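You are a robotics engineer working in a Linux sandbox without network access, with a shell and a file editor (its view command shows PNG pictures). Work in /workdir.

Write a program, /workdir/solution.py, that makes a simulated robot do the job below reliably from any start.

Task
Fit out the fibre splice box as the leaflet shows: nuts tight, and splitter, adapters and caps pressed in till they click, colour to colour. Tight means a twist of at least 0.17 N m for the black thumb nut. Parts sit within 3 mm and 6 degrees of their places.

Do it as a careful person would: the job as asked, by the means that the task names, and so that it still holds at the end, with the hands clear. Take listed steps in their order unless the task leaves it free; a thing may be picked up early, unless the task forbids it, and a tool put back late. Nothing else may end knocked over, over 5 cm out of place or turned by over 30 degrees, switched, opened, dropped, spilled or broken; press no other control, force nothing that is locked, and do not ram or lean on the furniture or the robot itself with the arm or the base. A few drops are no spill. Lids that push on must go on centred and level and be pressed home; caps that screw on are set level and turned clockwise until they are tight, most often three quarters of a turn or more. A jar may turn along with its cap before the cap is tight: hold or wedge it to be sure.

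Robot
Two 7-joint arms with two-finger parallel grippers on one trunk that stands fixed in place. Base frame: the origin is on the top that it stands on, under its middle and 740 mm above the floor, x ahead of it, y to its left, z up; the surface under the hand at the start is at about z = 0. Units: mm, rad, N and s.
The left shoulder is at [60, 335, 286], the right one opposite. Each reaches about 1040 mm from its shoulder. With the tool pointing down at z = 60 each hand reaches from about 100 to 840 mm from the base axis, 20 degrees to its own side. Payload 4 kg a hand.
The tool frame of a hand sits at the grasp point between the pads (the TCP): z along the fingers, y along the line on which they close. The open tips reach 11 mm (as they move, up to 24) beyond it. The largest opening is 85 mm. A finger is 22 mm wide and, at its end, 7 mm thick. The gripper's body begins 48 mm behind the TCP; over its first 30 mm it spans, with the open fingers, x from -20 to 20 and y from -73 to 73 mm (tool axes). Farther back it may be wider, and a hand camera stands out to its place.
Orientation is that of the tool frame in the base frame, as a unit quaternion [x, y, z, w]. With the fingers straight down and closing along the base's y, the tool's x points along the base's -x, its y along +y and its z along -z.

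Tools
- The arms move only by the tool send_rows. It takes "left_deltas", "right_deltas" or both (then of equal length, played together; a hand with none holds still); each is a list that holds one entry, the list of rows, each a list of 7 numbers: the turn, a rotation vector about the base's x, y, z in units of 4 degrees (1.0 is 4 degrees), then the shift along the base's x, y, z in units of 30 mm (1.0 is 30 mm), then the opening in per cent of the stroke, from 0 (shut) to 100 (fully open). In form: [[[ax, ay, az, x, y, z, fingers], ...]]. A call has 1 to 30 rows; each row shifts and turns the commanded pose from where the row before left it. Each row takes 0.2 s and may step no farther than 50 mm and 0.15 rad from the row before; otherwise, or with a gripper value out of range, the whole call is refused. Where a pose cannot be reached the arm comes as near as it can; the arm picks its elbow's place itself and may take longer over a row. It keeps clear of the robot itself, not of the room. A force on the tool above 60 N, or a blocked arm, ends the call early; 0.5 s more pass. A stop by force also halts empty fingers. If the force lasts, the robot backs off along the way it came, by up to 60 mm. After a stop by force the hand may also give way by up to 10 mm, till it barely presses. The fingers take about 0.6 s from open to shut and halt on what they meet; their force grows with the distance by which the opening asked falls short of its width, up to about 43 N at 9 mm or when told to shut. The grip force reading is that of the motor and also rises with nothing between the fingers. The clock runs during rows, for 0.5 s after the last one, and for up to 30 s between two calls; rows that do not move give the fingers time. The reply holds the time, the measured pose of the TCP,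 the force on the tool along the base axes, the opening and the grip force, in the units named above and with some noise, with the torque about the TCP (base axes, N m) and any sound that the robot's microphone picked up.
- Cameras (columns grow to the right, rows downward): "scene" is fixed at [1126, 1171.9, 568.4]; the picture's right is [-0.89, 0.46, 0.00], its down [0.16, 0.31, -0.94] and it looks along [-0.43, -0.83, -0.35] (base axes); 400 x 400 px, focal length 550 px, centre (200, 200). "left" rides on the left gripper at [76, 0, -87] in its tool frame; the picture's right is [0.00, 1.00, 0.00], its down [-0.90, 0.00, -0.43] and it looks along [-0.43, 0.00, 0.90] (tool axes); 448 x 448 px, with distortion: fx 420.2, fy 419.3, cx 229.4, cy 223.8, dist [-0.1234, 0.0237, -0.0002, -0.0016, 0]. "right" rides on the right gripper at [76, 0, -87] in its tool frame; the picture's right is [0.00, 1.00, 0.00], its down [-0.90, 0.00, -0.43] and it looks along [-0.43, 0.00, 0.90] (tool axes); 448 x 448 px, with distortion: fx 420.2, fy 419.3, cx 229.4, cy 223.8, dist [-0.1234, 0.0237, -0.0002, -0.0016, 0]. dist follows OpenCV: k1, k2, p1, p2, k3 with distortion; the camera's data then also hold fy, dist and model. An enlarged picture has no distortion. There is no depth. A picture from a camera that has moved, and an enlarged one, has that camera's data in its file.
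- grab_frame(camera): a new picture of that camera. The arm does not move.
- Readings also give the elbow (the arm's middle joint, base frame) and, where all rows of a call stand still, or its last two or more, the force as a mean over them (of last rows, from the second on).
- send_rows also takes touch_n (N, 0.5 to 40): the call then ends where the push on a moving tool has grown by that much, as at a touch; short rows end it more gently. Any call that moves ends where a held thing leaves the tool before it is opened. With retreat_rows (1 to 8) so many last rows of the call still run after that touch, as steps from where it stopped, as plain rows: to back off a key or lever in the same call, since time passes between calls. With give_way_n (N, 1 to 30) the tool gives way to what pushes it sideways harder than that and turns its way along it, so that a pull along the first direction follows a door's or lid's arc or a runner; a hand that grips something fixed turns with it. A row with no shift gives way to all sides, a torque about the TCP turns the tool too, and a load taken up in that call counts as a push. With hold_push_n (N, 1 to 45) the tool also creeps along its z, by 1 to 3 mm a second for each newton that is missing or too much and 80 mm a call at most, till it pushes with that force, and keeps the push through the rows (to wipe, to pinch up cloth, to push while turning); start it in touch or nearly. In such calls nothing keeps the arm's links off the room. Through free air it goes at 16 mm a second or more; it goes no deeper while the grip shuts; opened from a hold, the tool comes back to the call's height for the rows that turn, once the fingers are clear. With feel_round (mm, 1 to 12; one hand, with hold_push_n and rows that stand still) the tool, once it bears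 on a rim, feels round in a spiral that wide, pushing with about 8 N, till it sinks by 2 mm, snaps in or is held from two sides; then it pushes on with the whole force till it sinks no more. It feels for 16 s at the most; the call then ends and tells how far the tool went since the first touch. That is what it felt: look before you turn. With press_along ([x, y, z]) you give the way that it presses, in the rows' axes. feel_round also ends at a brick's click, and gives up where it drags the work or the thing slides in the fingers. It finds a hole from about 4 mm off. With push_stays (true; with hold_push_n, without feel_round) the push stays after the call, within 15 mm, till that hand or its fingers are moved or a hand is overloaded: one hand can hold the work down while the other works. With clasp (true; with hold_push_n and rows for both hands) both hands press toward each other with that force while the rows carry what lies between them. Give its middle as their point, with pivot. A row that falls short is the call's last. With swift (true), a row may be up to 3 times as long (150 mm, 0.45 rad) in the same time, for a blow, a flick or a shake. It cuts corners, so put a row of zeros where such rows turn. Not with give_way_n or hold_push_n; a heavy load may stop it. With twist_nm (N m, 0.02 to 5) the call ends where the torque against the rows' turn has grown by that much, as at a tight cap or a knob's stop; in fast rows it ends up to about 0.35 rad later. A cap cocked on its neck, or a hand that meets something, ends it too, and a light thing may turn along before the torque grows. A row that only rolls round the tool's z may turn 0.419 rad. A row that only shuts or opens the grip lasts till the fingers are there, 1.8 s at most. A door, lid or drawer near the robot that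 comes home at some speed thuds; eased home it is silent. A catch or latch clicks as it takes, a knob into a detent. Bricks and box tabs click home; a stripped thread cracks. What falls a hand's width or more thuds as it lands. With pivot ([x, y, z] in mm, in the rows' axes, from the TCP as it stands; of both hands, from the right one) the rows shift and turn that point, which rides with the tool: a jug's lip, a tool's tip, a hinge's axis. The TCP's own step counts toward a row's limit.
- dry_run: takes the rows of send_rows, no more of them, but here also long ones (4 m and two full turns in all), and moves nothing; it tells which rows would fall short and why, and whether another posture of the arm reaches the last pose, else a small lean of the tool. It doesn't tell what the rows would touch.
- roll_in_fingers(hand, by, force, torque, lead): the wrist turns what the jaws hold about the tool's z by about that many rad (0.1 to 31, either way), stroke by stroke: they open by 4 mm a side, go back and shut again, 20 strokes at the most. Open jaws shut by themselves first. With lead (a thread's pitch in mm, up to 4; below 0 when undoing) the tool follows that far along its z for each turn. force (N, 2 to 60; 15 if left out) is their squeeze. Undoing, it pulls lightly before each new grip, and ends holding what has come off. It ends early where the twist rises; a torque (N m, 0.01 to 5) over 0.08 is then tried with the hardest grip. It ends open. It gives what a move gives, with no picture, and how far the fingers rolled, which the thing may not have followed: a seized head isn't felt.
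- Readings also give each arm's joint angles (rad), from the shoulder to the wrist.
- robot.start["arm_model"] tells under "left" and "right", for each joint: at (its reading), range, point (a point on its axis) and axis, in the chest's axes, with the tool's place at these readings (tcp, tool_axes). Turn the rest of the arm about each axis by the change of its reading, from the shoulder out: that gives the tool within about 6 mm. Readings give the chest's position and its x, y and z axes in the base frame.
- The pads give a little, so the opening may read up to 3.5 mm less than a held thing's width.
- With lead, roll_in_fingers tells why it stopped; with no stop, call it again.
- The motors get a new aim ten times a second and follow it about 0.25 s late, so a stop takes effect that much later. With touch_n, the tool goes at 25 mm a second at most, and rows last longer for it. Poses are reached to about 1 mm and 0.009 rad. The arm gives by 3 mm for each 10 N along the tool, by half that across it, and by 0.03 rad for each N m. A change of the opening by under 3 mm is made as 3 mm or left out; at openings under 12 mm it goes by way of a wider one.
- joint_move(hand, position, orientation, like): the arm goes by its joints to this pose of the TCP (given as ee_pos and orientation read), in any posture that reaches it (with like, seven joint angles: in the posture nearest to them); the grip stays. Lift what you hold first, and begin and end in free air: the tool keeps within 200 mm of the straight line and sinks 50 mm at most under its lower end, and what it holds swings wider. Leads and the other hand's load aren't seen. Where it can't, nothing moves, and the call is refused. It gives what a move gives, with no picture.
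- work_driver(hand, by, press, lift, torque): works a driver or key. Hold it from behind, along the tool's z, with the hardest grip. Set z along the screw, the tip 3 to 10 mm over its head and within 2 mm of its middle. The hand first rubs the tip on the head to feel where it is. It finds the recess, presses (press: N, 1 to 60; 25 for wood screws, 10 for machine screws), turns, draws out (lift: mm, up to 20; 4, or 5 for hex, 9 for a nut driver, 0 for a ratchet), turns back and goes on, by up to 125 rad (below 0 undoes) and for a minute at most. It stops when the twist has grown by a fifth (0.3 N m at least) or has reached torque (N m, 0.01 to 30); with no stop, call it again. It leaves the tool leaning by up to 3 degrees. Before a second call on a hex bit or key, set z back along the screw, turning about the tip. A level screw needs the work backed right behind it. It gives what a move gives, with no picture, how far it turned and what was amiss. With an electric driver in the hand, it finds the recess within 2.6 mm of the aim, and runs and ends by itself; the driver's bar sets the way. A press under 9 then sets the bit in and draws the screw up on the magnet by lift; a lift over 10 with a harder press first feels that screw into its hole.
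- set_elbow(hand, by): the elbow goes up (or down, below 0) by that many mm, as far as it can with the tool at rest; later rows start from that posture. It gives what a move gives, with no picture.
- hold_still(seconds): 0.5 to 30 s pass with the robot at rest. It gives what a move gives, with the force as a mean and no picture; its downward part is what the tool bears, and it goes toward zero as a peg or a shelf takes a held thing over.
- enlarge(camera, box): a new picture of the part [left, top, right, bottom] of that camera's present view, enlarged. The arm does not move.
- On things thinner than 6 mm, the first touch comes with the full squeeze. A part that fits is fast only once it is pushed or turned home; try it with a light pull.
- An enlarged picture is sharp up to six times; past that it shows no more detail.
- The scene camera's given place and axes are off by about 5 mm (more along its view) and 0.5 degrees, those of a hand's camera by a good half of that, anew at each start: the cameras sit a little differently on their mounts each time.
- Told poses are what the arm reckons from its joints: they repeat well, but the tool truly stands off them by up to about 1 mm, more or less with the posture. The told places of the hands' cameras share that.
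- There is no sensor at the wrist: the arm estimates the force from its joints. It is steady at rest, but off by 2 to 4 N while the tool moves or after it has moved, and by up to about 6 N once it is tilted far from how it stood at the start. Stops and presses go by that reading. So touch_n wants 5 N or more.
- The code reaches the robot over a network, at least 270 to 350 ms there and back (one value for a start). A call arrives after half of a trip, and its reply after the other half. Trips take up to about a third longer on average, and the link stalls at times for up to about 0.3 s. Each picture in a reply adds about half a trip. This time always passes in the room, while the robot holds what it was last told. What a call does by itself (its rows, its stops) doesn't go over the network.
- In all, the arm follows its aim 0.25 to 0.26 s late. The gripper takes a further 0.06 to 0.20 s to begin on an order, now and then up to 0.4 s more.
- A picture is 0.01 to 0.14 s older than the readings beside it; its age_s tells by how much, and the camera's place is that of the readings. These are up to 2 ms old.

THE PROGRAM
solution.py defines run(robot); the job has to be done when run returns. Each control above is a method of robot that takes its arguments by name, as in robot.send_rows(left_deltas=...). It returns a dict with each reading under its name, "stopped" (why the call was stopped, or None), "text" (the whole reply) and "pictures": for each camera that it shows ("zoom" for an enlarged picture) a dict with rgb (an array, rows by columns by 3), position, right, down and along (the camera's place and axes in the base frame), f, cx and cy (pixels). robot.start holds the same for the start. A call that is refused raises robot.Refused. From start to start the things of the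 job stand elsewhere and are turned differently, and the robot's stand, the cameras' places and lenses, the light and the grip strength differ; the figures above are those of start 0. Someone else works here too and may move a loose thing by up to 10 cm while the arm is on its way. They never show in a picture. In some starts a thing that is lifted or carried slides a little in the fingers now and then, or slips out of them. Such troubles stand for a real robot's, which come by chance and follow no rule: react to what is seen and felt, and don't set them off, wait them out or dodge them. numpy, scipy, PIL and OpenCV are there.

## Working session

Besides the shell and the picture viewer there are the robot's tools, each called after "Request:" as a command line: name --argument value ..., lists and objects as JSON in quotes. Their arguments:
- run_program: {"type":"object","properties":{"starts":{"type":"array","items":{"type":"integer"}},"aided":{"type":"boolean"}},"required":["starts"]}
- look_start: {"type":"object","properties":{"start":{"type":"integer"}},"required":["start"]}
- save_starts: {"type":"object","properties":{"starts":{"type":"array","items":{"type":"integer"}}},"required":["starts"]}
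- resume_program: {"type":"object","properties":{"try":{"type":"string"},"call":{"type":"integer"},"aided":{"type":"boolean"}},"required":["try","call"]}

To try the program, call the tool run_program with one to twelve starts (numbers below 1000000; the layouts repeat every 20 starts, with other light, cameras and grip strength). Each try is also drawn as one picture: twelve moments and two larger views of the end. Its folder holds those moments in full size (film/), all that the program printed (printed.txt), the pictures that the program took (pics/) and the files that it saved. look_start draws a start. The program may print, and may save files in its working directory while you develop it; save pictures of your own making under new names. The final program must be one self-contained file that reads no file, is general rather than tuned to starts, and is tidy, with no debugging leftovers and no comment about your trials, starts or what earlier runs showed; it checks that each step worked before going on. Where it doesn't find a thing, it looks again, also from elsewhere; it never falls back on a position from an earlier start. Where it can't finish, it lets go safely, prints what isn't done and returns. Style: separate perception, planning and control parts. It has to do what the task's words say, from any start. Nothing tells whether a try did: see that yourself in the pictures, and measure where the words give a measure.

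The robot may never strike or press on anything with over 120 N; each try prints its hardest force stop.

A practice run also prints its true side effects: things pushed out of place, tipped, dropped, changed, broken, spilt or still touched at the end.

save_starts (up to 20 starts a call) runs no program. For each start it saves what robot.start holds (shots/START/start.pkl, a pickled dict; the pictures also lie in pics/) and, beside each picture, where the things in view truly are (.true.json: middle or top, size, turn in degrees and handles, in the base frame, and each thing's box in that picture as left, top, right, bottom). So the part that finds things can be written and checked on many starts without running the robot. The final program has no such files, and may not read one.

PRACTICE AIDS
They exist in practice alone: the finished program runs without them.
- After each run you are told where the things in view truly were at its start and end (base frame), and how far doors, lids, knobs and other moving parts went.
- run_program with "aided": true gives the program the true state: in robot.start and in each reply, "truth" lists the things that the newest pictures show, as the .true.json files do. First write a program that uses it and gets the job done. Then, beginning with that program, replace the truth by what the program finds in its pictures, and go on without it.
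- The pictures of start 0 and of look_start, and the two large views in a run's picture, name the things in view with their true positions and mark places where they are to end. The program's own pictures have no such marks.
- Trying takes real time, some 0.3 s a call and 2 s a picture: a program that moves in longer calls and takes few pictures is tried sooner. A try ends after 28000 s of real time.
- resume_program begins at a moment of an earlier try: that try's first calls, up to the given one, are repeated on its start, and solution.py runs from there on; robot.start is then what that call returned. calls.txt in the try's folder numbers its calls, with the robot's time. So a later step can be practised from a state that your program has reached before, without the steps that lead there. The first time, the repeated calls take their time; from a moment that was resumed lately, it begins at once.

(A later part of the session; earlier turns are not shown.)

```bash
cd /workdir; cat src/30_planning.py
```

```text
# ======================================================================================
# Planning
# ======================================================================================

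@dataclass(eq=False)
class Step:
    """One part of the leaflet: where it goes in the box, and how it is fixed there."""
    shape: Shape
    seat: np.ndarray    # the part's pose in the box's frame
    entry: float        # how far above its seat the part first meets the box
    fixing: str = "lay"     # "lay", "press" or "screw"
    tight: float = 0    # how far above its seat it stops until it is pressed or screwed

    @property
    def inside(self):
        """The height above its seat below which the part has surely found its way in."""
        return self.tight + np.clip(0.6 * (self.entry - self.tight), 2, 3.5)


def leaflet():
    steps = [Step(CASSETTES[colour], shift(*STACK, z), STUD_TOP + 6 - z) for colour, z in (("blue", 26), ("orange", 38), ("green", 50))]
    steps += [Step(COVER, shift(*STACK, 58), 13)]
    steps += [Step(NUT, shift(*stud, 67), 9, "screw", 6.5) for stud in STUDS]
    steps += [Step(DRUM, shift(*PEG, FLOOR + 13), 18), Step(SPLITTER, shift(*CRADLE, FLOOR + 10), 5, "press", 1)]
    steps += [Step(GROMMET, shift(*notch, FLOOR + 13), 14) for notch in NOTCHES]
    steps += [Step(ADAPTERS[colour], shift(*port, PANEL_TOP + 6), 12, "press", 5) for colour, port in PORTS.items()]
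    return steps + [Step(CAPS[colour], shift(*port, PANEL_TOP + 20.5), 10.5, "press", 1.5) for colour, port in PORTS.items()]


# ---- What an arm can reach ----

class Reach:
    """An arm's kinematics with the elbow up, which is enough to tell the poses that it can take."""

    def __init__(self, start, hand):
        model = start["arm_model"][hand]
        chest = frame(np.array(start["chest axes"]).T, start["chest position"])
        chain = apply(chest, [*np.array(model["point"])[[1, 3, 5]], model["tcp"]])
        self.shoulder = chain[0]
        self.upper, self.fore, self.hand = np.linalg.norm(np.diff(chain, axis=0), axis=1)
        self.side = np.sign(self.shoulder[1])

    def joints(self, pose):
        """The angles of the shoulder's lift, the elbow, and the wrist's roll, bend and spin, or None."""
        x, y, z = apply(pose, (0, 0, -self.hand)) - self.shoulder
        cosine = (x * x + y * y + z * z - self.upper ** 2 - self.fore ** 2) / (2 * self.upper * self.fore)
        if abs(cosine) >= 1:
            return None
        elbow = math.acos(cosine)
        lift = math.atan2(math.hypot(x, y), z) - math.atan2(self.fore * math.sin(elbow), self.upper + self.fore * cosine)
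        forearm = twist([0, 0, 0, 0, 0, math.atan2(y, x)]) @ twist([0, 0, 0, 0, lift + elbow, 0])
        wrist = forearm[:3, :3].T @ pose[:3, :3]
        return (lift, elbow, math.atan2(wrist[1, 2], wrist[0, 2]), math.acos(np.clip(wrist[2, 2], -1, 1)),
                math.atan2(-wrist[2, 1], wrist[2, 0]))

    def elbow_height(self, pose):
        """How high the elbow can be; for a stretched arm, the height of the shoulder."""
        joints = self.joints(pose)
        return self.shoulder[2] + (self.upper * math.cos(joints[0]) if joints else 0)

    def strain(self, pose, spin_limit=2.65):
        """Zero for a pose that is easy to take, more near the joints' ends, and infinite beyond them."""
        joints = self.joints(pose)
        if joints is None:
            return math.inf
        lift, elbow, roll, bend, spin = joints
        spare = np.array([lift - 0.1, elbow - 0.3, 2.47 - elbow, 2.6 - abs(roll), bend - 0.2, 1.98 - bend, spin_limit - abs(spin)])
        return math.inf if spare.min() < 0 else float(np.maximum(0, 1 - spare / (0.2, 0.3, 0.15, 0.5, 0.3, 0.2, 0.6)).sum())

    def crossing(self, pose):
        """A cost for reaching over to the other arm's side, above all close by the trunk."""
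        x, y = pose[0, 3], -self.side * pose[1, 3]
        return y / 600 + 6 * (y > 0.6 * x)

    def swing_and_yaw(self, pose, spin):
        """Splits a tool's turn into a lean and a yaw, and counts the yaw's full turns as the wrist's spin does."""
        axis = np.cross((0, 0, -1), pose[:3, 2])
        swing = unit(axis) * math.radians(angle_between((0, 0, -1), pose[:3, 2]))
        yaw = heading(twist([0, 0, 0, *-swing])[:3, :3] @ -pose[:3, 0])
        expected = heading(apply(pose, (0, 0, -self.hand)) - self.shoulder) + 180 - math.degrees(spin)
        return np.r_[swing, yaw + 360 * round((expected - yaw) / 360)]


# ---- Keeping clear of things ----

def gripper(pose, gap):
    return Thing(gripper_shape(round(gap)), pose)


def backed(pose, length):
    """The tool pose drawn back along its fingers."""
    return pose @ shift(0, 0, -length)


# ---- Routes ----

ROW_SHIFT, ROW_TURN = 45, 8
CARRYING_SHIFT = 14     # a part is carried gently


def line(start, goal, row_shift=ROW_SHIFT):
    """The poses of a straight move, one for each row."""
    change = untwist(inverse(start) @ goal)
    count = max(1, math.ceil(distance(start, goal) / row_shift), math.ceil(math.degrees(np.linalg.norm(change[3:])) / ROW_TURN))
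    return [start @ twist(change * k / count) for k in range(1, count + 1)]


def descent(goal, step, start):
    """The poses that lower a part from the height `start` to below its seat, slowly where it may meet something."""
    heights = [start]
    while heights[-1] > -9:
        near = abs(heights[-1] - step.entry) < 3.5 or heights[-1] < step.tight + 5
        heights.append(heights[-1] - (1.5 if near else 4))
    return [raised(goal, height) for height in heights[1:]]


def routes(reach, start, spin, goal, carried, room, pace):
    """Ways from one pose in free air to another, the lowest first. `carried` are the things in the tool's frame."""
    def clearance(pose):
        return min(min(room.clearance(thing), lowest(thing)) for thing in (item.at(pose @ item.pose) for item in carried))

    if reach.strain(goal, 2.9) == math.inf or clearance(goal) < 0:
        return
    first, last = reach.swing_and_yaw(start, spin), reach.swing_and_yaw(goal, reach.joints(goal)[-1])
    needed = min(15, clearance(start) - 1, clearance(goal) - 1)
    turning = np.linalg.norm(np.degrees(last[:3] - first[:3])) + abs(last[3] - first[3])
    open_place = reach.shoulder[:2] + (420, -60 * reach.side)
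    for height, detour in itertools.product((0, 130, 190, 260, 340), (False, True)):
        high = [at_height(pose, max(height, pose[2, 3])) for pose in (start, goal)]
        corners = [high[0][:3, 3], *[np.r_[open_place, max(high[0][2, 3], high[1][2, 3])]] * detour, high[1][:3, 3]]
        lengths = np.r_[0, np.cumsum(np.linalg.norm(np.diff(corners, axis=0), axis=1) + 1e-6)]
        shares = np.linspace(0, 1, max(math.ceil(lengths[-1] / pace), math.ceil(turning / ROW_TURN), 1) + 1)[1:]
        across = []
        for share in shares:
            place = [np.interp(share * lengths[-1], lengths, column) for column in np.transpose(corners)]
            *swing, yaw = first + share * (last - first)
            across.append(twist([*place, *swing]) @ fingers_down(0, 0, 0, yaw))
        rise = line(start, high[0], pace) + [high[0]] if distance(start, high[0]) > 1 else []
        fall = [high[1]] + line(high[1], goal, pace) if distance(goal, high[1]) > 1 else []
        poses = rise + across + fall
        if all(reach.strain(pose, 4) < math.inf for pose in poses[2:]) and all(clearance(pose) >= needed for pose in poses):
            yield poses


def viewpoints(reach, place):
    """Tool poses from which the camera shows what is around a place on the table, the best first."""
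    poses = [shift(*place[:2], 0) @ turn("z", yaw) @ fingers_down(-back, 0, height, 0)
             for yaw, back, height in itertools.product(range(0, 360, 20), (30, 110, 190), (240, 310))]
    costs = [reach.strain(pose) + max(0, reach.crossing(pose)) + distance(pose, shift(*place)) / 60 for pose in poses]
    return [poses[k] for k in np.argsort(costs) if costs[k] < math.inf]


# ---- Grips ----

@dataclass(eq=False)
class Grip:
    tool: np.ndarray    # the tool's pose in the part's frame
    width: float
    cost: float = 0.0
    may_lean: bool = True
    makeshift: bool = False     # whether it will only do for carrying the part to a better place

    def lets_in(self, shape):
        """Whether the fingers point the way that the part goes into the box. A nut has to be on their very axis."""
        if self.makeshift:
            return False
        if shape is NUT:
            return self.tool[2, 2] < -0.999 and math.hypot(*self.tool[:2, 3]) < 1.8
        return self.tool[2, 2] < -0.97

    def turned(self, pose):
        return replace(self, tool=pose @ self.tool)

    def variants(self):
        """The grip leant about its closing line, with the finger tips no deeper than before, or set off along the pads."""
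        tip = finger_reach(self.width)
        for degrees in (0, 10, -10, 20, -20, 30, -30, 40, -40) if self.may_lean else (0,):
            lean = shift(0, 0, tip - 11 * abs(math.sin(math.radians(degrees)))) @ turn("y", degrees) @ shift(0, 0, -tip)
            yield replace(self, tool=self.tool @ lean, cost=self.cost + abs(degrees) / 8)
        for aside in (4, -4):
            yield replace(self, tool=self.tool @ shift(aside, 0, 0), cost=self.cost + 4)


X, Y, Z = np.eye(3)


def pinch(width, closing, approach, depth, middle=(0, 0, 0), cost=0.0, may_lean=True):
    """The two grips whose finger tips reach `depth` past `middle`, with the camera on either side."""
    origin = middle + approach * (depth - finger_reach(width))
    return [Grip(frame(np.c_[np.cross(y, approach), y, approach], origin), width, cost, may_lean) for y in (closing, -closing)]


def side_pinches(width, depth, pad_end):
    """Grips on a round part that lies on its side: one that leaves its top to the other hand, and a plain one."""
    return pinch(width, X, -Y, depth, Z * (pad_end - 11), may_lean=False) + pinch(width, X, -Y, depth, cost=0.5)


def either_side(grips):
    return grips + [grip.turned(turn("z", 180)) for grip in grips]


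def cassette_grips():
    return [grip for offset in (0, -15, 15, -30, 30) for approach in (-Z, Z)
            for grip in pinch(56, Y, approach, 4, X * offset, abs(offset) / 15)]


GRIPS = {
    "cassette": cassette_grips(),
    "cover": pinch(12, Y, -Z, -3.5) + pinch(50, X, -Z, -3.5, cost=2) + pinch(56, Y, Z, 8),
    "nut": pinch(24, Y, -Z, 4.5) + pinch(24, Y, -Z, -0.5, cost=2) + side_pinches(24, 8, -1.5),
    "drum": pinch(44, Y, -Z, 11) + pinch(44, Y, -Z, -2, cost=3) + side_pinches(44, 12, -1),
    "splitter": pinch(60, X, -Z, 1.5) + pinch(14, Y, -Z, 1.5, cost=1) + pinch(14, Y, Z, 7)
                + either_side(pinch(20, Z, Y, 4.5) + pinch(60, X, Y, 4.5, cost=2)),
    "grommet": pinch(15, X, -Z, 7) + pinch(24, Y, -Z, -4.5, cost=1.5) + pinch(15, X, -Z, -3, cost=1.5)
               + either_side(pinch(24, Y, X, 5, Z * -11, may_lean=False) + pinch(15, X, Y, 8, Z * -11, may_lean=False)),
    "adapter": pinch(14, Y, -Z, -6.8, may_lean=False) + pinch(24.5, Y, -Z, 4, cost=2) + pinch(16, Y, Z, -6.8) + side_pinches(24.5, 8, 4.5)
               + pinch(35, Z, -Y, 4, cost=4),
    "cap": pinch(21, Y, -Z, 5.5) + pinch(21, Y, -Z, -0.5, cost=2) + pinch(21, Y, Z, -1.5) + side_pinches(21, 7, -1.5),
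}


def spins(shape, step=15):
    """The turns about its z that leave a part looking the same."""
    return [turn("z", degrees) for degrees in range(0, 360, step if shape.round else 180)]


def grips_along(shape, direction, least_cosine):
    """The shape's grips whose fingers point about this way in its frame."""
    grips = []
    for grip in GRIPS[shape.kind]:
        if shape.round and abs(grip.tool[2, 2]) > 0.9:
            grips += [grip.turned(turn("z", degrees)) for degrees in range(0, 180, 15)]
        elif shape.round:
            grips.append(grip.turned(turn("z", heading(direction) - heading(grip.tool[:3, 2]))))
        else:
            grips.append(grip)
    return [grip for grip in grips if grip.tool[:3, 2] @ direction > least_cosine]


def makeshift_grips(shape, down):
    """Grips on any two opposite sides of a part, even with a corner of the pads, for when it lies awkwardly."""
    part, grips = Room([Thing(shape, np.eye(4))]), []
    for closing in [Z] + [turn("z", degrees)[:3, 0] for degrees in range(0, 180, 15 if shape.round else 90)]:
        steepest = unit(down - closing * (closing @ down))
        pieces = {round(np.ptp(piece.corners @ closing)): piece.corners for piece in [*shape.solids, shape]}
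        for (width, corners), lean in itertools.product(pieces.items(), (0, 15, -15, 30, -30, 45, -45)):
            axes = frame(np.c_[np.cross(closing, steepest), closing, steepest]) @ turn("y", lean)
            slant, corners = angle_between(axes[:3, 2], down), apply(inverse(axes), corners)
            if not 10 < width < 70 or slant > 50:
                continue
            side = corners[corners[:, 1] > corners[:, 1].max() - 0.3]
            middle = np.array([side[:, 0].mean(), corners[:, 1].max() - width / 2, side[:, 2].mean()])
            half = np.ptp(side[:, 0]) / 2
            for aside in np.linspace(-1, 1, 5 + 2 * int(half / 12)) * (half + 8 - min(half, 4)):
                places = middle + np.linspace(0, 1, 15)[:, None, None] * (side - middle)
                top = places[np.abs(places[..., 0] - middle[0] - aside) < 9][:, 2].min()
                for depth in (7, 3.5):
                    tool = axes @ shift(middle[0] + aside, middle[1], top + depth - finger_reach(width))
                    if part.clearance(gripper(tool, width + 2), 1) > 0:
                        cost = slant / 12 + 3 * abs(aside) / (half + 8) + (depth < 5)
                        grips += [Grip(tool @ turn("z", degrees), width, cost, makeshift=True) for degrees in (0, 180)]
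    return grips


def roomy_opening(room, tool, width, plays=(14, 10, 7, 4.5)):
    """The opening at which the fingers best go round a part, and a cost for how tight that is."""
    best = (width + plays[-1], math.inf)
    if lowest(gripper(tool, width)) > 1.2 and room.clearance(gripper(tool, width), 1) > 0.3:
        for play in plays:
            clearance = min(room.clearance(gripper(pose, width + play), 8) for pose in (tool, backed(tool, 25)))
            cost = 3 / min(clearance, play / 2 - 1) - 0.5 if clearance > 0.3 else math.inf
            if cost < best[1]:
                best = (width + play, cost)
            if clearance >= play / 2 - 1:
                break
    return best


LOOK_BACK = 85      # how far the hand stands back from a grip to look at the part
NEAR = 50           # how far back it starts to go straight in
LIFT = 55           # how far a part is first lifted
LOOK_HEIGHT = 125   # the TCP's height for a look at the box


def placings(reach, room, seat, shape, grip):
    """The tool poses that put the held part on its seat, with their costs, the best first."""
    found = []
    for spin in spins(shape) if grip.lets_in(shape) else ():
        tool = seat @ spin @ grip.tool
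        strain = reach.strain(tool) + reach.strain(at_height(tool, LOOK_HEIGHT))
        if strain < math.inf:
            found.append((strain + 0.1 * abs(reach.joints(tool)[-1]), tool))
    found.sort(key=lambda option: option[0])
    return ((cost, tool) for cost, tool in found if roomy_opening(room, tool, grip.width, (8,))[1] < 4)


def handover_grips(shape, grip):
    """The grips that the other hand can take on a held part, the best first."""
    giver = Room([gripper(grip.tool, grip.width)])
    found = []
    for other in () if grip.makeshift else GRIPS[shape.kind]:
        for option in [other.turned(spin) for spin in spins(shape, 90)[:2]] if shape.round else [other]:
            if option.tool[2, 2] < min(grip.tool[2, 2], 0) - 0.7:
                clearance = min(giver.clearance(gripper(backed(option.tool, back), option.width + 10), 2) for back in (0, 20, 50))
                crossed = abs(option.tool[:3, 1] @ grip.tool[:3, 1]) < 0.5
                if clearance > 0.8:
                    found.append((option.cost + crossed + option.tool[:3, 0] @ -grip.tool[:3, 2] * 0.5, option))
    return [option for _, option in sorted(found, key=lambda pair: pair[0])]


def handover_poses(giver, taker, room, places, grip, other):
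    """Poses of the part in which one arm can hand it to the other."""
    across, down = unit(grip.tool[:3, 2] - other.tool[:3, 2]), grip.tool[:3, 2] + other.tool[:3, 2]
    opposed = np.linalg.norm(down) < 0.3
    down = -grip.tool[:3, 0] if opposed else unit(down)
    axes = frame(np.c_[np.cross(-giver.side * across, -down), -giver.side * across, -down])
    turns = [(0, pitch) for pitch in (90, -90, 45, -45)] if opposed else [(0, 0), (20, 0), (-20, 0), (0, -20)]
    for place, (yaw, pitch) in itertools.product(places, turns):
        pose = shift(*place) @ shift(0, 0, 70 * opposed) @ turn("z", yaw) @ turn("y", pitch) @ inverse(axes)
        tools = [(reach, backed(pose @ hold.tool, back)) for reach, hold in ((giver, grip), (taker, other)) for back in (0, LOOK_BACK)]
        if all(reach.strain(tool) < 0.8 for reach, tool in tools) and \
                all(min(room.clearance(gripper(tool, 70)), lowest(gripper(tool, 70))) >= 15 for _, tool in tools):
            yield pose


@dataclass(eq=False)
class Pick:
    hand: str
    grip: Grip
    tool: np.ndarray
    opening: float

    def resembles(self, other, degrees):
        turned = np.linalg.norm(untwist(inverse(self.tool) @ other.tool)[3:])
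        return self.hand == other.hand and distance(self.tool, other.tool) < 20 and turned < math.radians(degrees)


def picks(thing, seat, reaches, room, poses):
    """The ways to pick a part up, the best first. `poses` tells where the hands are."""
    down = thing.pose[:3, :3].T @ -Z
    proper = [grip for plain in grips_along(thing.shape, down, 0.8) for grip in plain.variants()]
    yield from ranked_picks(proper, thing, seat, reaches, room, poses)
    yield from ranked_picks(makeshift_grips(thing.shape, down), thing, seat, reaches, room, poses)


def ranked_picks(grips, thing, seat, reaches, room, poses):
    """Puts the grips in order. What takes long to work out is added to a grip's cost only once it is in the lead."""
    queue = []
    for grip in grips:
        tool = thing.pose @ grip.tool
        rise = max(0, max(lowest(thing), 0) + 2 - lowest(gripper(tool, grip.width)))
        tool = raised(tool, rise)
        for hand, reach in reaches.items():
            cost = grip.cost + reach.strain(tool) + reach.strain(backed(tool, LOOK_BACK)) + rise * grip.makeshift
            cost += angle_between(poses[hand][:3, 0], tool[:3, 0]) / 360 + reach.crossing(tool)
            if cost < math.inf:
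                queue.append((cost, len(queue), False, Pick(hand, replace(grip, tool=inverse(thing.pose) @ tool), tool, 0)))
    heapq.heapify(queue)
    while queue:
        cost, number, rated, pick = heapq.heappop(queue)
        if rated:
            yield pick
            continue
        pick.opening, tightness = roomy_opening(room, pick.tool, pick.grip.width)
        if tightness + reaches[pick.hand].strain(backed(pick.tool, NEAR)) < math.inf:
            if not pick.grip.makeshift and not any(placings(reaches[pick.hand], room, seat, thing.shape, pick.grip)):
                cost += 2 if handover_grips(thing.shape, pick.grip) else 5
            heapq.heappush(queue, (cost + tightness, number, True, pick))


def way_out(room, carried):
    """The sideways step after which the carried things can be lifted without catching under anything."""
    margins = {thing: room.clearance(thing, 0) - 1 for thing in carried}

    def snag(step):
        way = [shift(*step / 2), *(shift(*step[:2], height) for height in range(3, LIFT, 6))]
        return sum(max(0, margins[thing] - room.clearance(thing.at(move @ thing.pose), 0)) for move in way for thing in carried)

    steps = [np.zeros(3)]
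    if snag(steps[0]):
        steps += [length * turn("z", yaw)[:3, 0] for length in (6, 13, 22) for yaw in range(0, 360, 30)]
    return min(steps, key=lambda step: snag(step) + 0.1 * np.linalg.norm(step))


def touches(point, reaches, room):
    """The hands and poses that put the tips of the shut fingers on a point."""
    for (lean, aside), yaw in itertools.product(((0, 0), (0, 8), (0, -8), (15, 6), (-15, -6)), range(0, 360, 15)):
        tool = fingers_down(*point, yaw) @ turn("y", lean) @ shift(aside, 0, -finger_reach(0))
        if all(room.clearance(gripper(backed(tool, back), 0), 2) > 1.2 for back in (0, 20)):
            yield from ((hand, tool) for hand, reach in reaches.items()
                        if reach.strain(tool) + reach.strain(backed(tool, LOOK_BACK)) + reach.crossing(tool) < 1)


def drags(thing, reaches, room):
    """Ways to slide a part out of a tight place with a touch on its top: the hand, its pose and the step to make."""
    corners = apply(thing.pose, thing.shape.corners)
    top = corners[corners[:, 2] > corners[:, 2].max() - 1].mean(axis=0)
    walls, starts = cKDTree(room.points[room.points[:, 2] > top[2] - 7, :2]), list(touches(top, reaches, room))

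    def passes(item, step, margin):
        return all(room.clearance(item.at(shift(*step * share) @ item.pose), 2) > margin for share in (1, 0.75, 0.5, 0.25))

    def merit(step):
        return min(walls.query(thing.pose[:2, 3] + step[:2])[0], thing.shape.radius + 20) - 0.1 * np.linalg.norm(step)

    steps = [length * turn("z", yaw)[:3, 0] for length in (12, 22, 32, 45) for yaw in range(0, 360, 15)]
    for step in sorted(steps, key=merit, reverse=True):
        if passes(thing, step, min(room.clearance(thing), 0) - 1.5):
            yield from itertools.islice(((hand, tool, step) for hand, tool in starts if passes(gripper(tool, 0), step, 1)), 2)


def free_places(table, room, reach):
    """Points on bare table in easy reach, the roomiest first."""
    points = np.array([(x, y * reach.side, 0) for x in range(250, 680, 20) for y in range(-200, 460, 20)], float)
    outer = cv2.distanceTransform(table.top, cv2.DIST_L2, 3) * table.STEP
    gaps = cKDTree(room.points[:, :2]).query(points[:, :2])[0]
    rooms = np.minimum(gaps, outer[table.cells(points)] - 15)
    merit = np.minimum(rooms, 70) - 0.08 * np.linalg.norm(points[:, :2] - (480, 150 * reach.side), axis=1)
    places = []
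    for k in np.argsort(-merit):
        if rooms[k] > 25 and all(np.linalg.norm(points[k] - place) > 35 for place in places):
            places.append(points[k])
    return places


def meeting_places(table, room, reach):
    """Points for a handover: low over bare table, and else higher up over anything."""
    low = [place + (0, 0, 110) for place in free_places(table, room, reach)[:40]]
    return low + [(x, y, 200) for y in (0, 120, -120, 240, -240) for x in (480, 580, 400)]


def settings_down(reach, room, places, shape, grip):
    """Poses in which the held part can be set down on the table, upright where the grip allows it."""
    rests = [(rest, spin) for rest in shape.rests for spin in spins(shape, 5)]
    rest, spin = min(rests, key=lambda pair: (pair[0] @ pair[1] @ grip.tool)[2, 2] - 0.1 * (pair[0] is UPRIGHT))
    lying = resting(shape, rest @ spin)
    for margin, place in itertools.product((18, 6), places):
        poses = [shift(*place) @ turn("z", yaw) @ lying for yaw in range(0, 360, 15)]
        for pose in sorted(poses, key=lambda pose: reach.strain(pose @ grip.tool)):
            tool = pose @ grip.tool
            if reach.strain(tool) + reach.strain(raised(tool, LOOK_BACK)) < 1.5 and room.clearance(Thing(shape, pose)) >= margin \
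                    and room.clearance(gripper(tool, grip.width + 14)) > 6:
                yield pose
```

```bash
cd /workdir; sed -n 1,370p src/40_control.py
```

```text
# ======================================================================================
# Control
# ======================================================================================

FULL_GAP = 85.2
TOUCH = 8           # N
HARDEST = 48        # N
GIVE = 0.4          # mm that the arm gives for each N, at the least
THREAD = 1.1        # mm that a nut sinks in a turn
PATIENCE = 10       # tries at one step
TWISTS = (0.22, 0.3)    # N m: to run a nut down, and then to make sure of it


class Trouble(Exception):
    """Something did not go as planned; the step may be tried again."""


class Lost(Trouble):
    """A thing is no longer where it was last known to be."""

    def __init__(self, thing, how):
        super().__init__(f"the {thing.shape.name} {how}")
        self.thing = thing


def around(thing, margin):
    """The corners of a block that holds the thing with a margin."""
    low, high = thing.shape.corners.min(axis=0) - margin, thing.shape.corners.max(axis=0) + margin
    return apply(thing.pose, list(itertools.product(*zip(low, high))))


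class Arm:
    """One arm with its gripper and camera, and what it holds. `aim` is the pose that it was last told."""

    def __init__(self, robot, readings, hand):
        self.robot, self.readings, self.hand = robot, readings, hand
        self.reach, self.camera = Reach(robot.start, hand), Camera()
        self.lens = robot.start["pictures"][hand]
        axes = np.array([self.lens[name] for name in ("right", "down", "along")]).T
        self.mount = inverse(self.pose) @ frame(axes, self.lens["position"])
        self.aim, self.opening = self.pose, self.gap
        self.shape = self.grip = None
        self.taken_from = None  # the pose that the held part had when the fingers shut on it
        self.snapped = False    # whether a snap has been heard since this was last cleared
        self.trail = deque(maxlen=5)    # the ends of its last routes

    def reading(self, name):
        return np.array(self.readings[f"{self.hand}_{name}"], float)

    @property
    def pose(self):
        return frame(Rotation.from_quat(self.reading("orientation")).as_matrix(), self.reading("ee_pos"))

    @property
    def gap(self):
        return float(self.reading("finger_gap"))

    @property
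    def held(self):
        return Thing(self.shape, self.pose @ inverse(self.grip.tool))

    @property
    def body(self):
        return gripper(self.pose, self.grip.width - 1 if self.grip else self.gap)

    def call(self, control, **arguments):
        try:
            reply = getattr(self.robot, control)(**arguments)
        except self.robot.Refused as refusal:
            raise Trouble(f"the robot refused {control}: {refusal}") from refusal
        self.readings.update(reply)
        self.snapped |= "snap" in reply["text"]
        return reply

    # ---- Moving ----

    def rows(self, poses):
        rows = []
        for before, after in zip([self.aim, *poses], poses):
            change = Rotation.from_matrix(after[:3, :3] @ before[:3, :3].T).as_rotvec(degrees=True)
            rows.append([*(change / 4).tolist(), *((after - before)[:3, 3] / 30).tolist(), 100 * min(self.opening / FULL_GAP, 1)])
        return {f"{self.hand}_deltas": [rows]}

    def can_follow(self, poses):
        some = poses[::-math.ceil(len(poses) / 30)][::-1]
        try:
            return "fall short" not in self.robot.dry_run(**self.rows(some))["text"]
        except self.robot.Refused:
            return False

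    def send(self, poses, **options):
        """Moves through the poses and gives the last reply. Any stop but an asked-for touch is trouble."""
        for first in range(0, len(poses), 30):
            some = poses[first:first + 30]
            reply = self.call("send_rows", **self.rows(some), **options)
            touched = "as much as was asked" in (reply["stopped"] or "")
            fault = "out of reach" if "out of reach" in reply["text"] else not touched and reply["stopped"]
            if touched:
                self.aim = at_height(some[-1], self.pose[2, 3]) if some[-1][2, 2] < -0.99 else self.pose
            else:
                self.aim = self.pose if fault else some[-1]
            self.check_hold()
            if fault:
                raise Trouble(f"the {self.hand} arm {fault}")
            if touched:
                break
        return reply

    def glide(self, poses):
        """Moves through free air, and learns from where it arrives how far the arm stands off its aim."""
        self.send(poses + poses[-1:])
        self.aim = self.aim @ twist(0.5 * untwist(inverse(self.aim) @ self.pose))

    def raise_elbow(self):
        sag = self.reach.elbow_height(self.pose) - self.reading("elbow")[2]
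        if sag > 45:
            self.call("set_elbow", hand=self.hand, by=float(sag))

    def follow(self, route):
        """Goes along a route. The elbow sinks towards the leaflet as the tool leans over, so it is put up on the way."""
        for _, poses in itertools.groupby(route, key=lambda pose: angle_between(pose[:3, 2], -Z) // 32):
            self.glide(list(poses))
            self.raise_elbow()
        self.trail.append(route[-1])

    def move(self, goal, row_shift=25):
        self.glide(line(self.aim, goal, row_shift))

    def feel(self, poses, touch=TOUCH):
        """Moves through the poses, and tells whether the tool met something on the way. It is left unloaded."""
        if self.send(poses + poses[-1:], touch_n=touch)["stopped"]:
            return True
        held_up = self.pose[2, 3] > self.aim[2, 3] + 2
        if held_up:
            self.send([at_height(self.aim, self.pose[2, 3])])
        return held_up

    def press(self, lowest_height):
        """Pushes down harder and harder, until something snaps or the tool has sunk below a height.

        Under load the arm also strays outward, which would cock the part, so the aim follows the sideways force."""
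        start, place = self.aim, self.pose[:3, 3]
        inward = unit((self.reach.shoulder - place) * (1, 1, 0))
        for _ in range(24):
            force = self.reading("wrist_force")
            if self.snapped or self.pose[2, 3] < lowest_height or force[2] > HARDEST:
                break
            down = min(4, GIVE * (HARDEST + 6 - force[2]))
            aside = 0.15 * down * inward + 0.3 * force + 0.3 * (place - self.pose[:3, 3])
            self.send(line(self.aim, shift(*aside[:2], -down) @ self.aim, 3))
        self.send(line(self.aim, at_height(start, self.pose[2, 3]), 10))

    def withdraw(self, height):
        """Draws the hand out from among the things, along its fingers or else straight up."""
        length = min(height - self.aim[2, 3], 100)
        for goal in (backed(self.aim, length), raised(self.aim, length), backed(self.aim, length / 2)) if length > 5 else ():
            if goal[2, 3] > self.aim[2, 3] - 5 and self.can_follow(line(self.aim, goal)):
                self.move(goal)
                return

    @property
    def flipped(self):
        """Whether the shoulder is bent backward, in which posture it soon comes to its end."""
        return self.reading("joint angles")[1] < 0

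    def unflip(self):
        """Takes the same pose with the shoulder bent forward. The hand swings about on the way."""
        angles = self.reading("joint angles")
        angles[:3] = angles[0] - math.copysign(math.pi, angles[0]), -angles[1], angles[2] - math.copysign(math.pi, angles[2])
        self.call("joint_move", hand=self.hand, position=self.reading("ee_pos").tolist(),
                  orientation=self.reading("orientation").tolist(), like=angles.tolist())
        self.aim = self.pose

    # ---- Holding ----

    def set_opening(self, opening):
        self.opening = opening
        self.send([self.aim])

    def fits(self, grip, tolerance):
        return abs(self.gap + 0.8 - grip.width) < tolerance

    def check_hold(self):
        if self.shape and not self.fits(self.grip, 4):
            lost, self.shape, self.grip = self.held, None, None
            raise Lost(lost, "left the fingers")

    def take(self, thing, grip):
        """Shuts the fingers on a part; tells whether it is between them, and else opens them again."""
        opening = self.opening
        self.set_opening(0)
        if self.fits(grip, 2.5):
            self.shape, self.grip = thing.shape, replace(grip, tool=inverse(thing.pose) @ self.pose)
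            self.taken_from = thing.pose
        else:
            self.set_opening(opening)
        return self.shape is not None

    def let_go(self, play=8):
        width, self.shape, self.grip = self.grip.width, None, None
        self.set_opening(width + play)

    # ---- Looking ----

    def look(self, points=None):
        """A view of the camera's whole field, or enlarged to these points."""
        size = self.lens["rgb"].shape[0]
        box = [0, 0, size, size]
        if points is not None:
            local = apply(inverse(self.pose @ self.mount @ self.camera.correction), points)
            flat = local[:, :2] / np.maximum(local[:, 2:], 1)
            flat *= 1 + self.lens.get("dist", [0])[0] * np.minimum((flat ** 2).sum(axis=1, keepdims=True), 1)
            pixels = flat * self.lens["f"] + (self.lens["cx"], self.lens["cy"])
            side = int(np.clip(np.ptp(pixels, axis=0).max(), 80, size))
            left, top = np.clip((pixels.min(axis=0) + pixels.max(axis=0) - side) / 2, 0, size - side).astype(int).tolist()
            box = [left, top, left + side, top + side]
        return View(self.robot.enlarge(camera=self.hand, box=box)["pictures"]["zoom"], self.camera, self.body)

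    def measure_held(self, tolerance=2.2):
        """Finds where the part sits in the fingers, which has to be about where it was thought to sit."""
        thing = fit_held(self.look(around(self.held, 12)), self.held, self.pose)
        if thing is None or has_slid(self.held, thing, tolerance):
            raise Trouble(f"the {self.shape.name} has slid in the fingers")
        self.grip = replace(self.grip, tool=inverse(thing.pose) @ self.pose)


class Bench:
    """The two arms, what is known of the things on the table, and the moves that find them."""

    # Places and headings for a look over the table, as for the left hand; each survey takes the next set.
    SURVEYS = (((390, 100, 180), (340, 30, 90), (590, 30, 90), (600, 300, 90), (450, 330, 150)),
               ((330, 230, 200), (420, 120, 130), (520, 0, 60), (660, 130, 90), (560, 400, 120), (360, 400, 170)))

    def __init__(self, robot):
        readings = dict(robot.start)
        self.arms = {hand: Arm(robot, readings, hand) for hand in HANDS}
        self.reaches = {hand: arm.reach for hand, arm in self.arms.items()}
        self.surveys = itertools.cycle(self.SURVEYS)
        self.box = self.table = None
        self.fixtures, self.stock = [], []
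        self.fitted = []    # in the box's frame

    def other(self, arm):
        return next(other for other in self.arms.values() if other is not arm)

    def contents(self):
        return [item.at(self.box.pose @ item.pose) for item in self.fitted]

    def known(self):
        return [self.box, *self.contents(), *self.fixtures]

    def things(self, without=None):
        return [thing for thing in self.known() + self.stock if thing is not without]

    def room(self, without=None):
        return Room(self.things(without))

    # ---- Getting about ----

    def route(self, arm, goal, opening=None, beside=False, then=()):
        """A way to a pose in free air from which the arm can go on through the poses `then`, or None.

        Unless the hands are to meet, the other one first makes room."""
        other = self.other(arm)
        if not beside and distance(other.pose, self.parking(other)) > 20:
            self.park(other)
        carried = [gripper(np.eye(4), max(arm.gap, opening or 0))]
        if arm.shape:
            carried.append(Thing(arm.shape, inverse(arm.grip.tool)))
        things = [other.body] + (self.things() if self.box else [])
        ways = routes(arm.reach, arm.aim, arm.reading("joint angles")[6] * arm.reach.side, goal, carried, Room(things),
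                      CARRYING_SHIFT if arm.shape else ROW_SHIFT)
        return next((poses for poses in itertools.islice(ways, 4) if arm.can_follow([*poses, *then])), None)

    def try_travel(self, arm, goal, opening=None, beside=False, then=()):
        poses = self.route(arm, goal, opening, beside, then)
        if poses:
            arm.opening = opening or arm.opening
            arm.follow(poses + [goal])
        return bool(poses)

    def travel(self, arm, goal, opening=None, beside=False):
        if not self.try_travel(arm, goal, opening, beside):
            raise Trouble(f"the {arm.hand} hand found no way to {goal[:3, 3].round()}")

    @staticmethod
    def parking(arm):
        return fingers_down(470, 480 * arm.reach.side, 320, 120 * arm.reach.side)

    def back_out(self, arm):
        """Takes a hand that is hemmed in back along the way it came, until it has a way on to its parking place."""
        trail = list(arm.trail)
        while trail and not self.route(arm, self.parking(arm), beside=True):
            self.try_travel(arm, trail.pop(), beside=True)

    def park(self, arm):
        self.back_out(arm)
        self.travel(arm, self.parking(arm), beside=True)
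        if arm.flipped and not arm.shape:
            arm.move(raised(arm.aim, 80))
            arm.unflip()
            self.travel(arm, self.parking(arm), beside=True)

    # ---- Looking ----

    def view_from(self, arm, pose, thing=None):
        """A list with the view from a pose, enlarged to the thing if one is given. It is empty if there is no such view."""
        if thing and in_sight((pose @ arm.mount)[:3, 3], apply(thing.pose, thing.shape.corners), self.known()).mean() < 0.3:
            return []
        return [arm.look(thing and around(thing, 16))] if self.try_travel(arm, pose, FULL_GAP) else []

    def survey(self, wanted):
        """Looks over the whole table for the box, the fixtures and the wanted shapes."""
        for arm in self.arms.values() if self.box is None else ():
            arm.move(at_height(arm.aim, 340), ROW_SHIFT)
        for arm in self.arms.values():
            if arm.flipped:
                self.park(arm)
        places = next(self.surveys)
        views = [view for arm in self.arms.values() for x, y, yaw in places
                 for view in self.view_from(arm, fingers_down(x, y * arm.reach.side, 340, yaw * arm.reach.side))]
        for arm in self.arms.values():
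            own = [view for view in views if view.camera is arm.camera]
            if own:
                arm.camera.table_hue = table_hue(own)
        box = find_box(views, self.fitted)
        if box is None:
            raise Trouble("the box was not found")
        self.box = box
        if self.table is None:
            self.learn_bench(views)
        self.stock = take_stock(views, TableMap(views), wanted, self.known())

    def learn_bench(self, views):
        """Finds the fixtures in the first survey, and sets the cameras right by the box."""
        board = find_board(TableMap(views), self.box)
        if board is None:
            self.box = None
            raise Trouble("the leaflet's board was not found")
        self.fixtures = [board]
        for arm in reversed(self.arms.values()):
            self.calibrate(arm)
        self.table = TableMap(views)
        board = find_board(self.table, self.box) or board
        self.fixtures = [thing for thing in (board, find_rack(self.table, views, self.box, board)) if thing]

    def calibrate(self, arm):
        (x, y), side = self.box.pose[:2, 3], arm.reach.side
        views = [view for dx, dy, z, yaw in ((40, 50, 190, 70), (40, -50, 190, 70), (0, 0, 160, 160), (20, 0, 190, 250))
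                 for view in self.view_from(arm, fingers_down(x + dx, y + dy * side, z, yaw * side))]
        box = learn_mount(arm.camera, views, self.box)
        if box is None:
            raise Trouble(f"the {arm.hand} camera did not see the box well")
        self.box = box

    def look_round(self, place, thing=None):
        """Up to three views of a place from different sides."""
        views = []
        for arm in sorted(self.arms.values(), key=lambda arm: arm.reach.crossing(shift(*place))):
            tried = []
            for pose in viewpoints(arm.reach, place):
                new = all(angle_between(pose[:3, 0], view.gripper.pose[:3, 0]) > 55 for view in views) \
                    and all(distance(pose, other) > 70 or angle_between(pose[:3, 0], other[:3, 0]) > 30 for other in tried)
                if new and len(views) < 3 and len(tried) < 6:
                    views += self.view_from(arm, pose, thing)
                    tried.append(pose)
        return views

    def search(self, shape, place):
```

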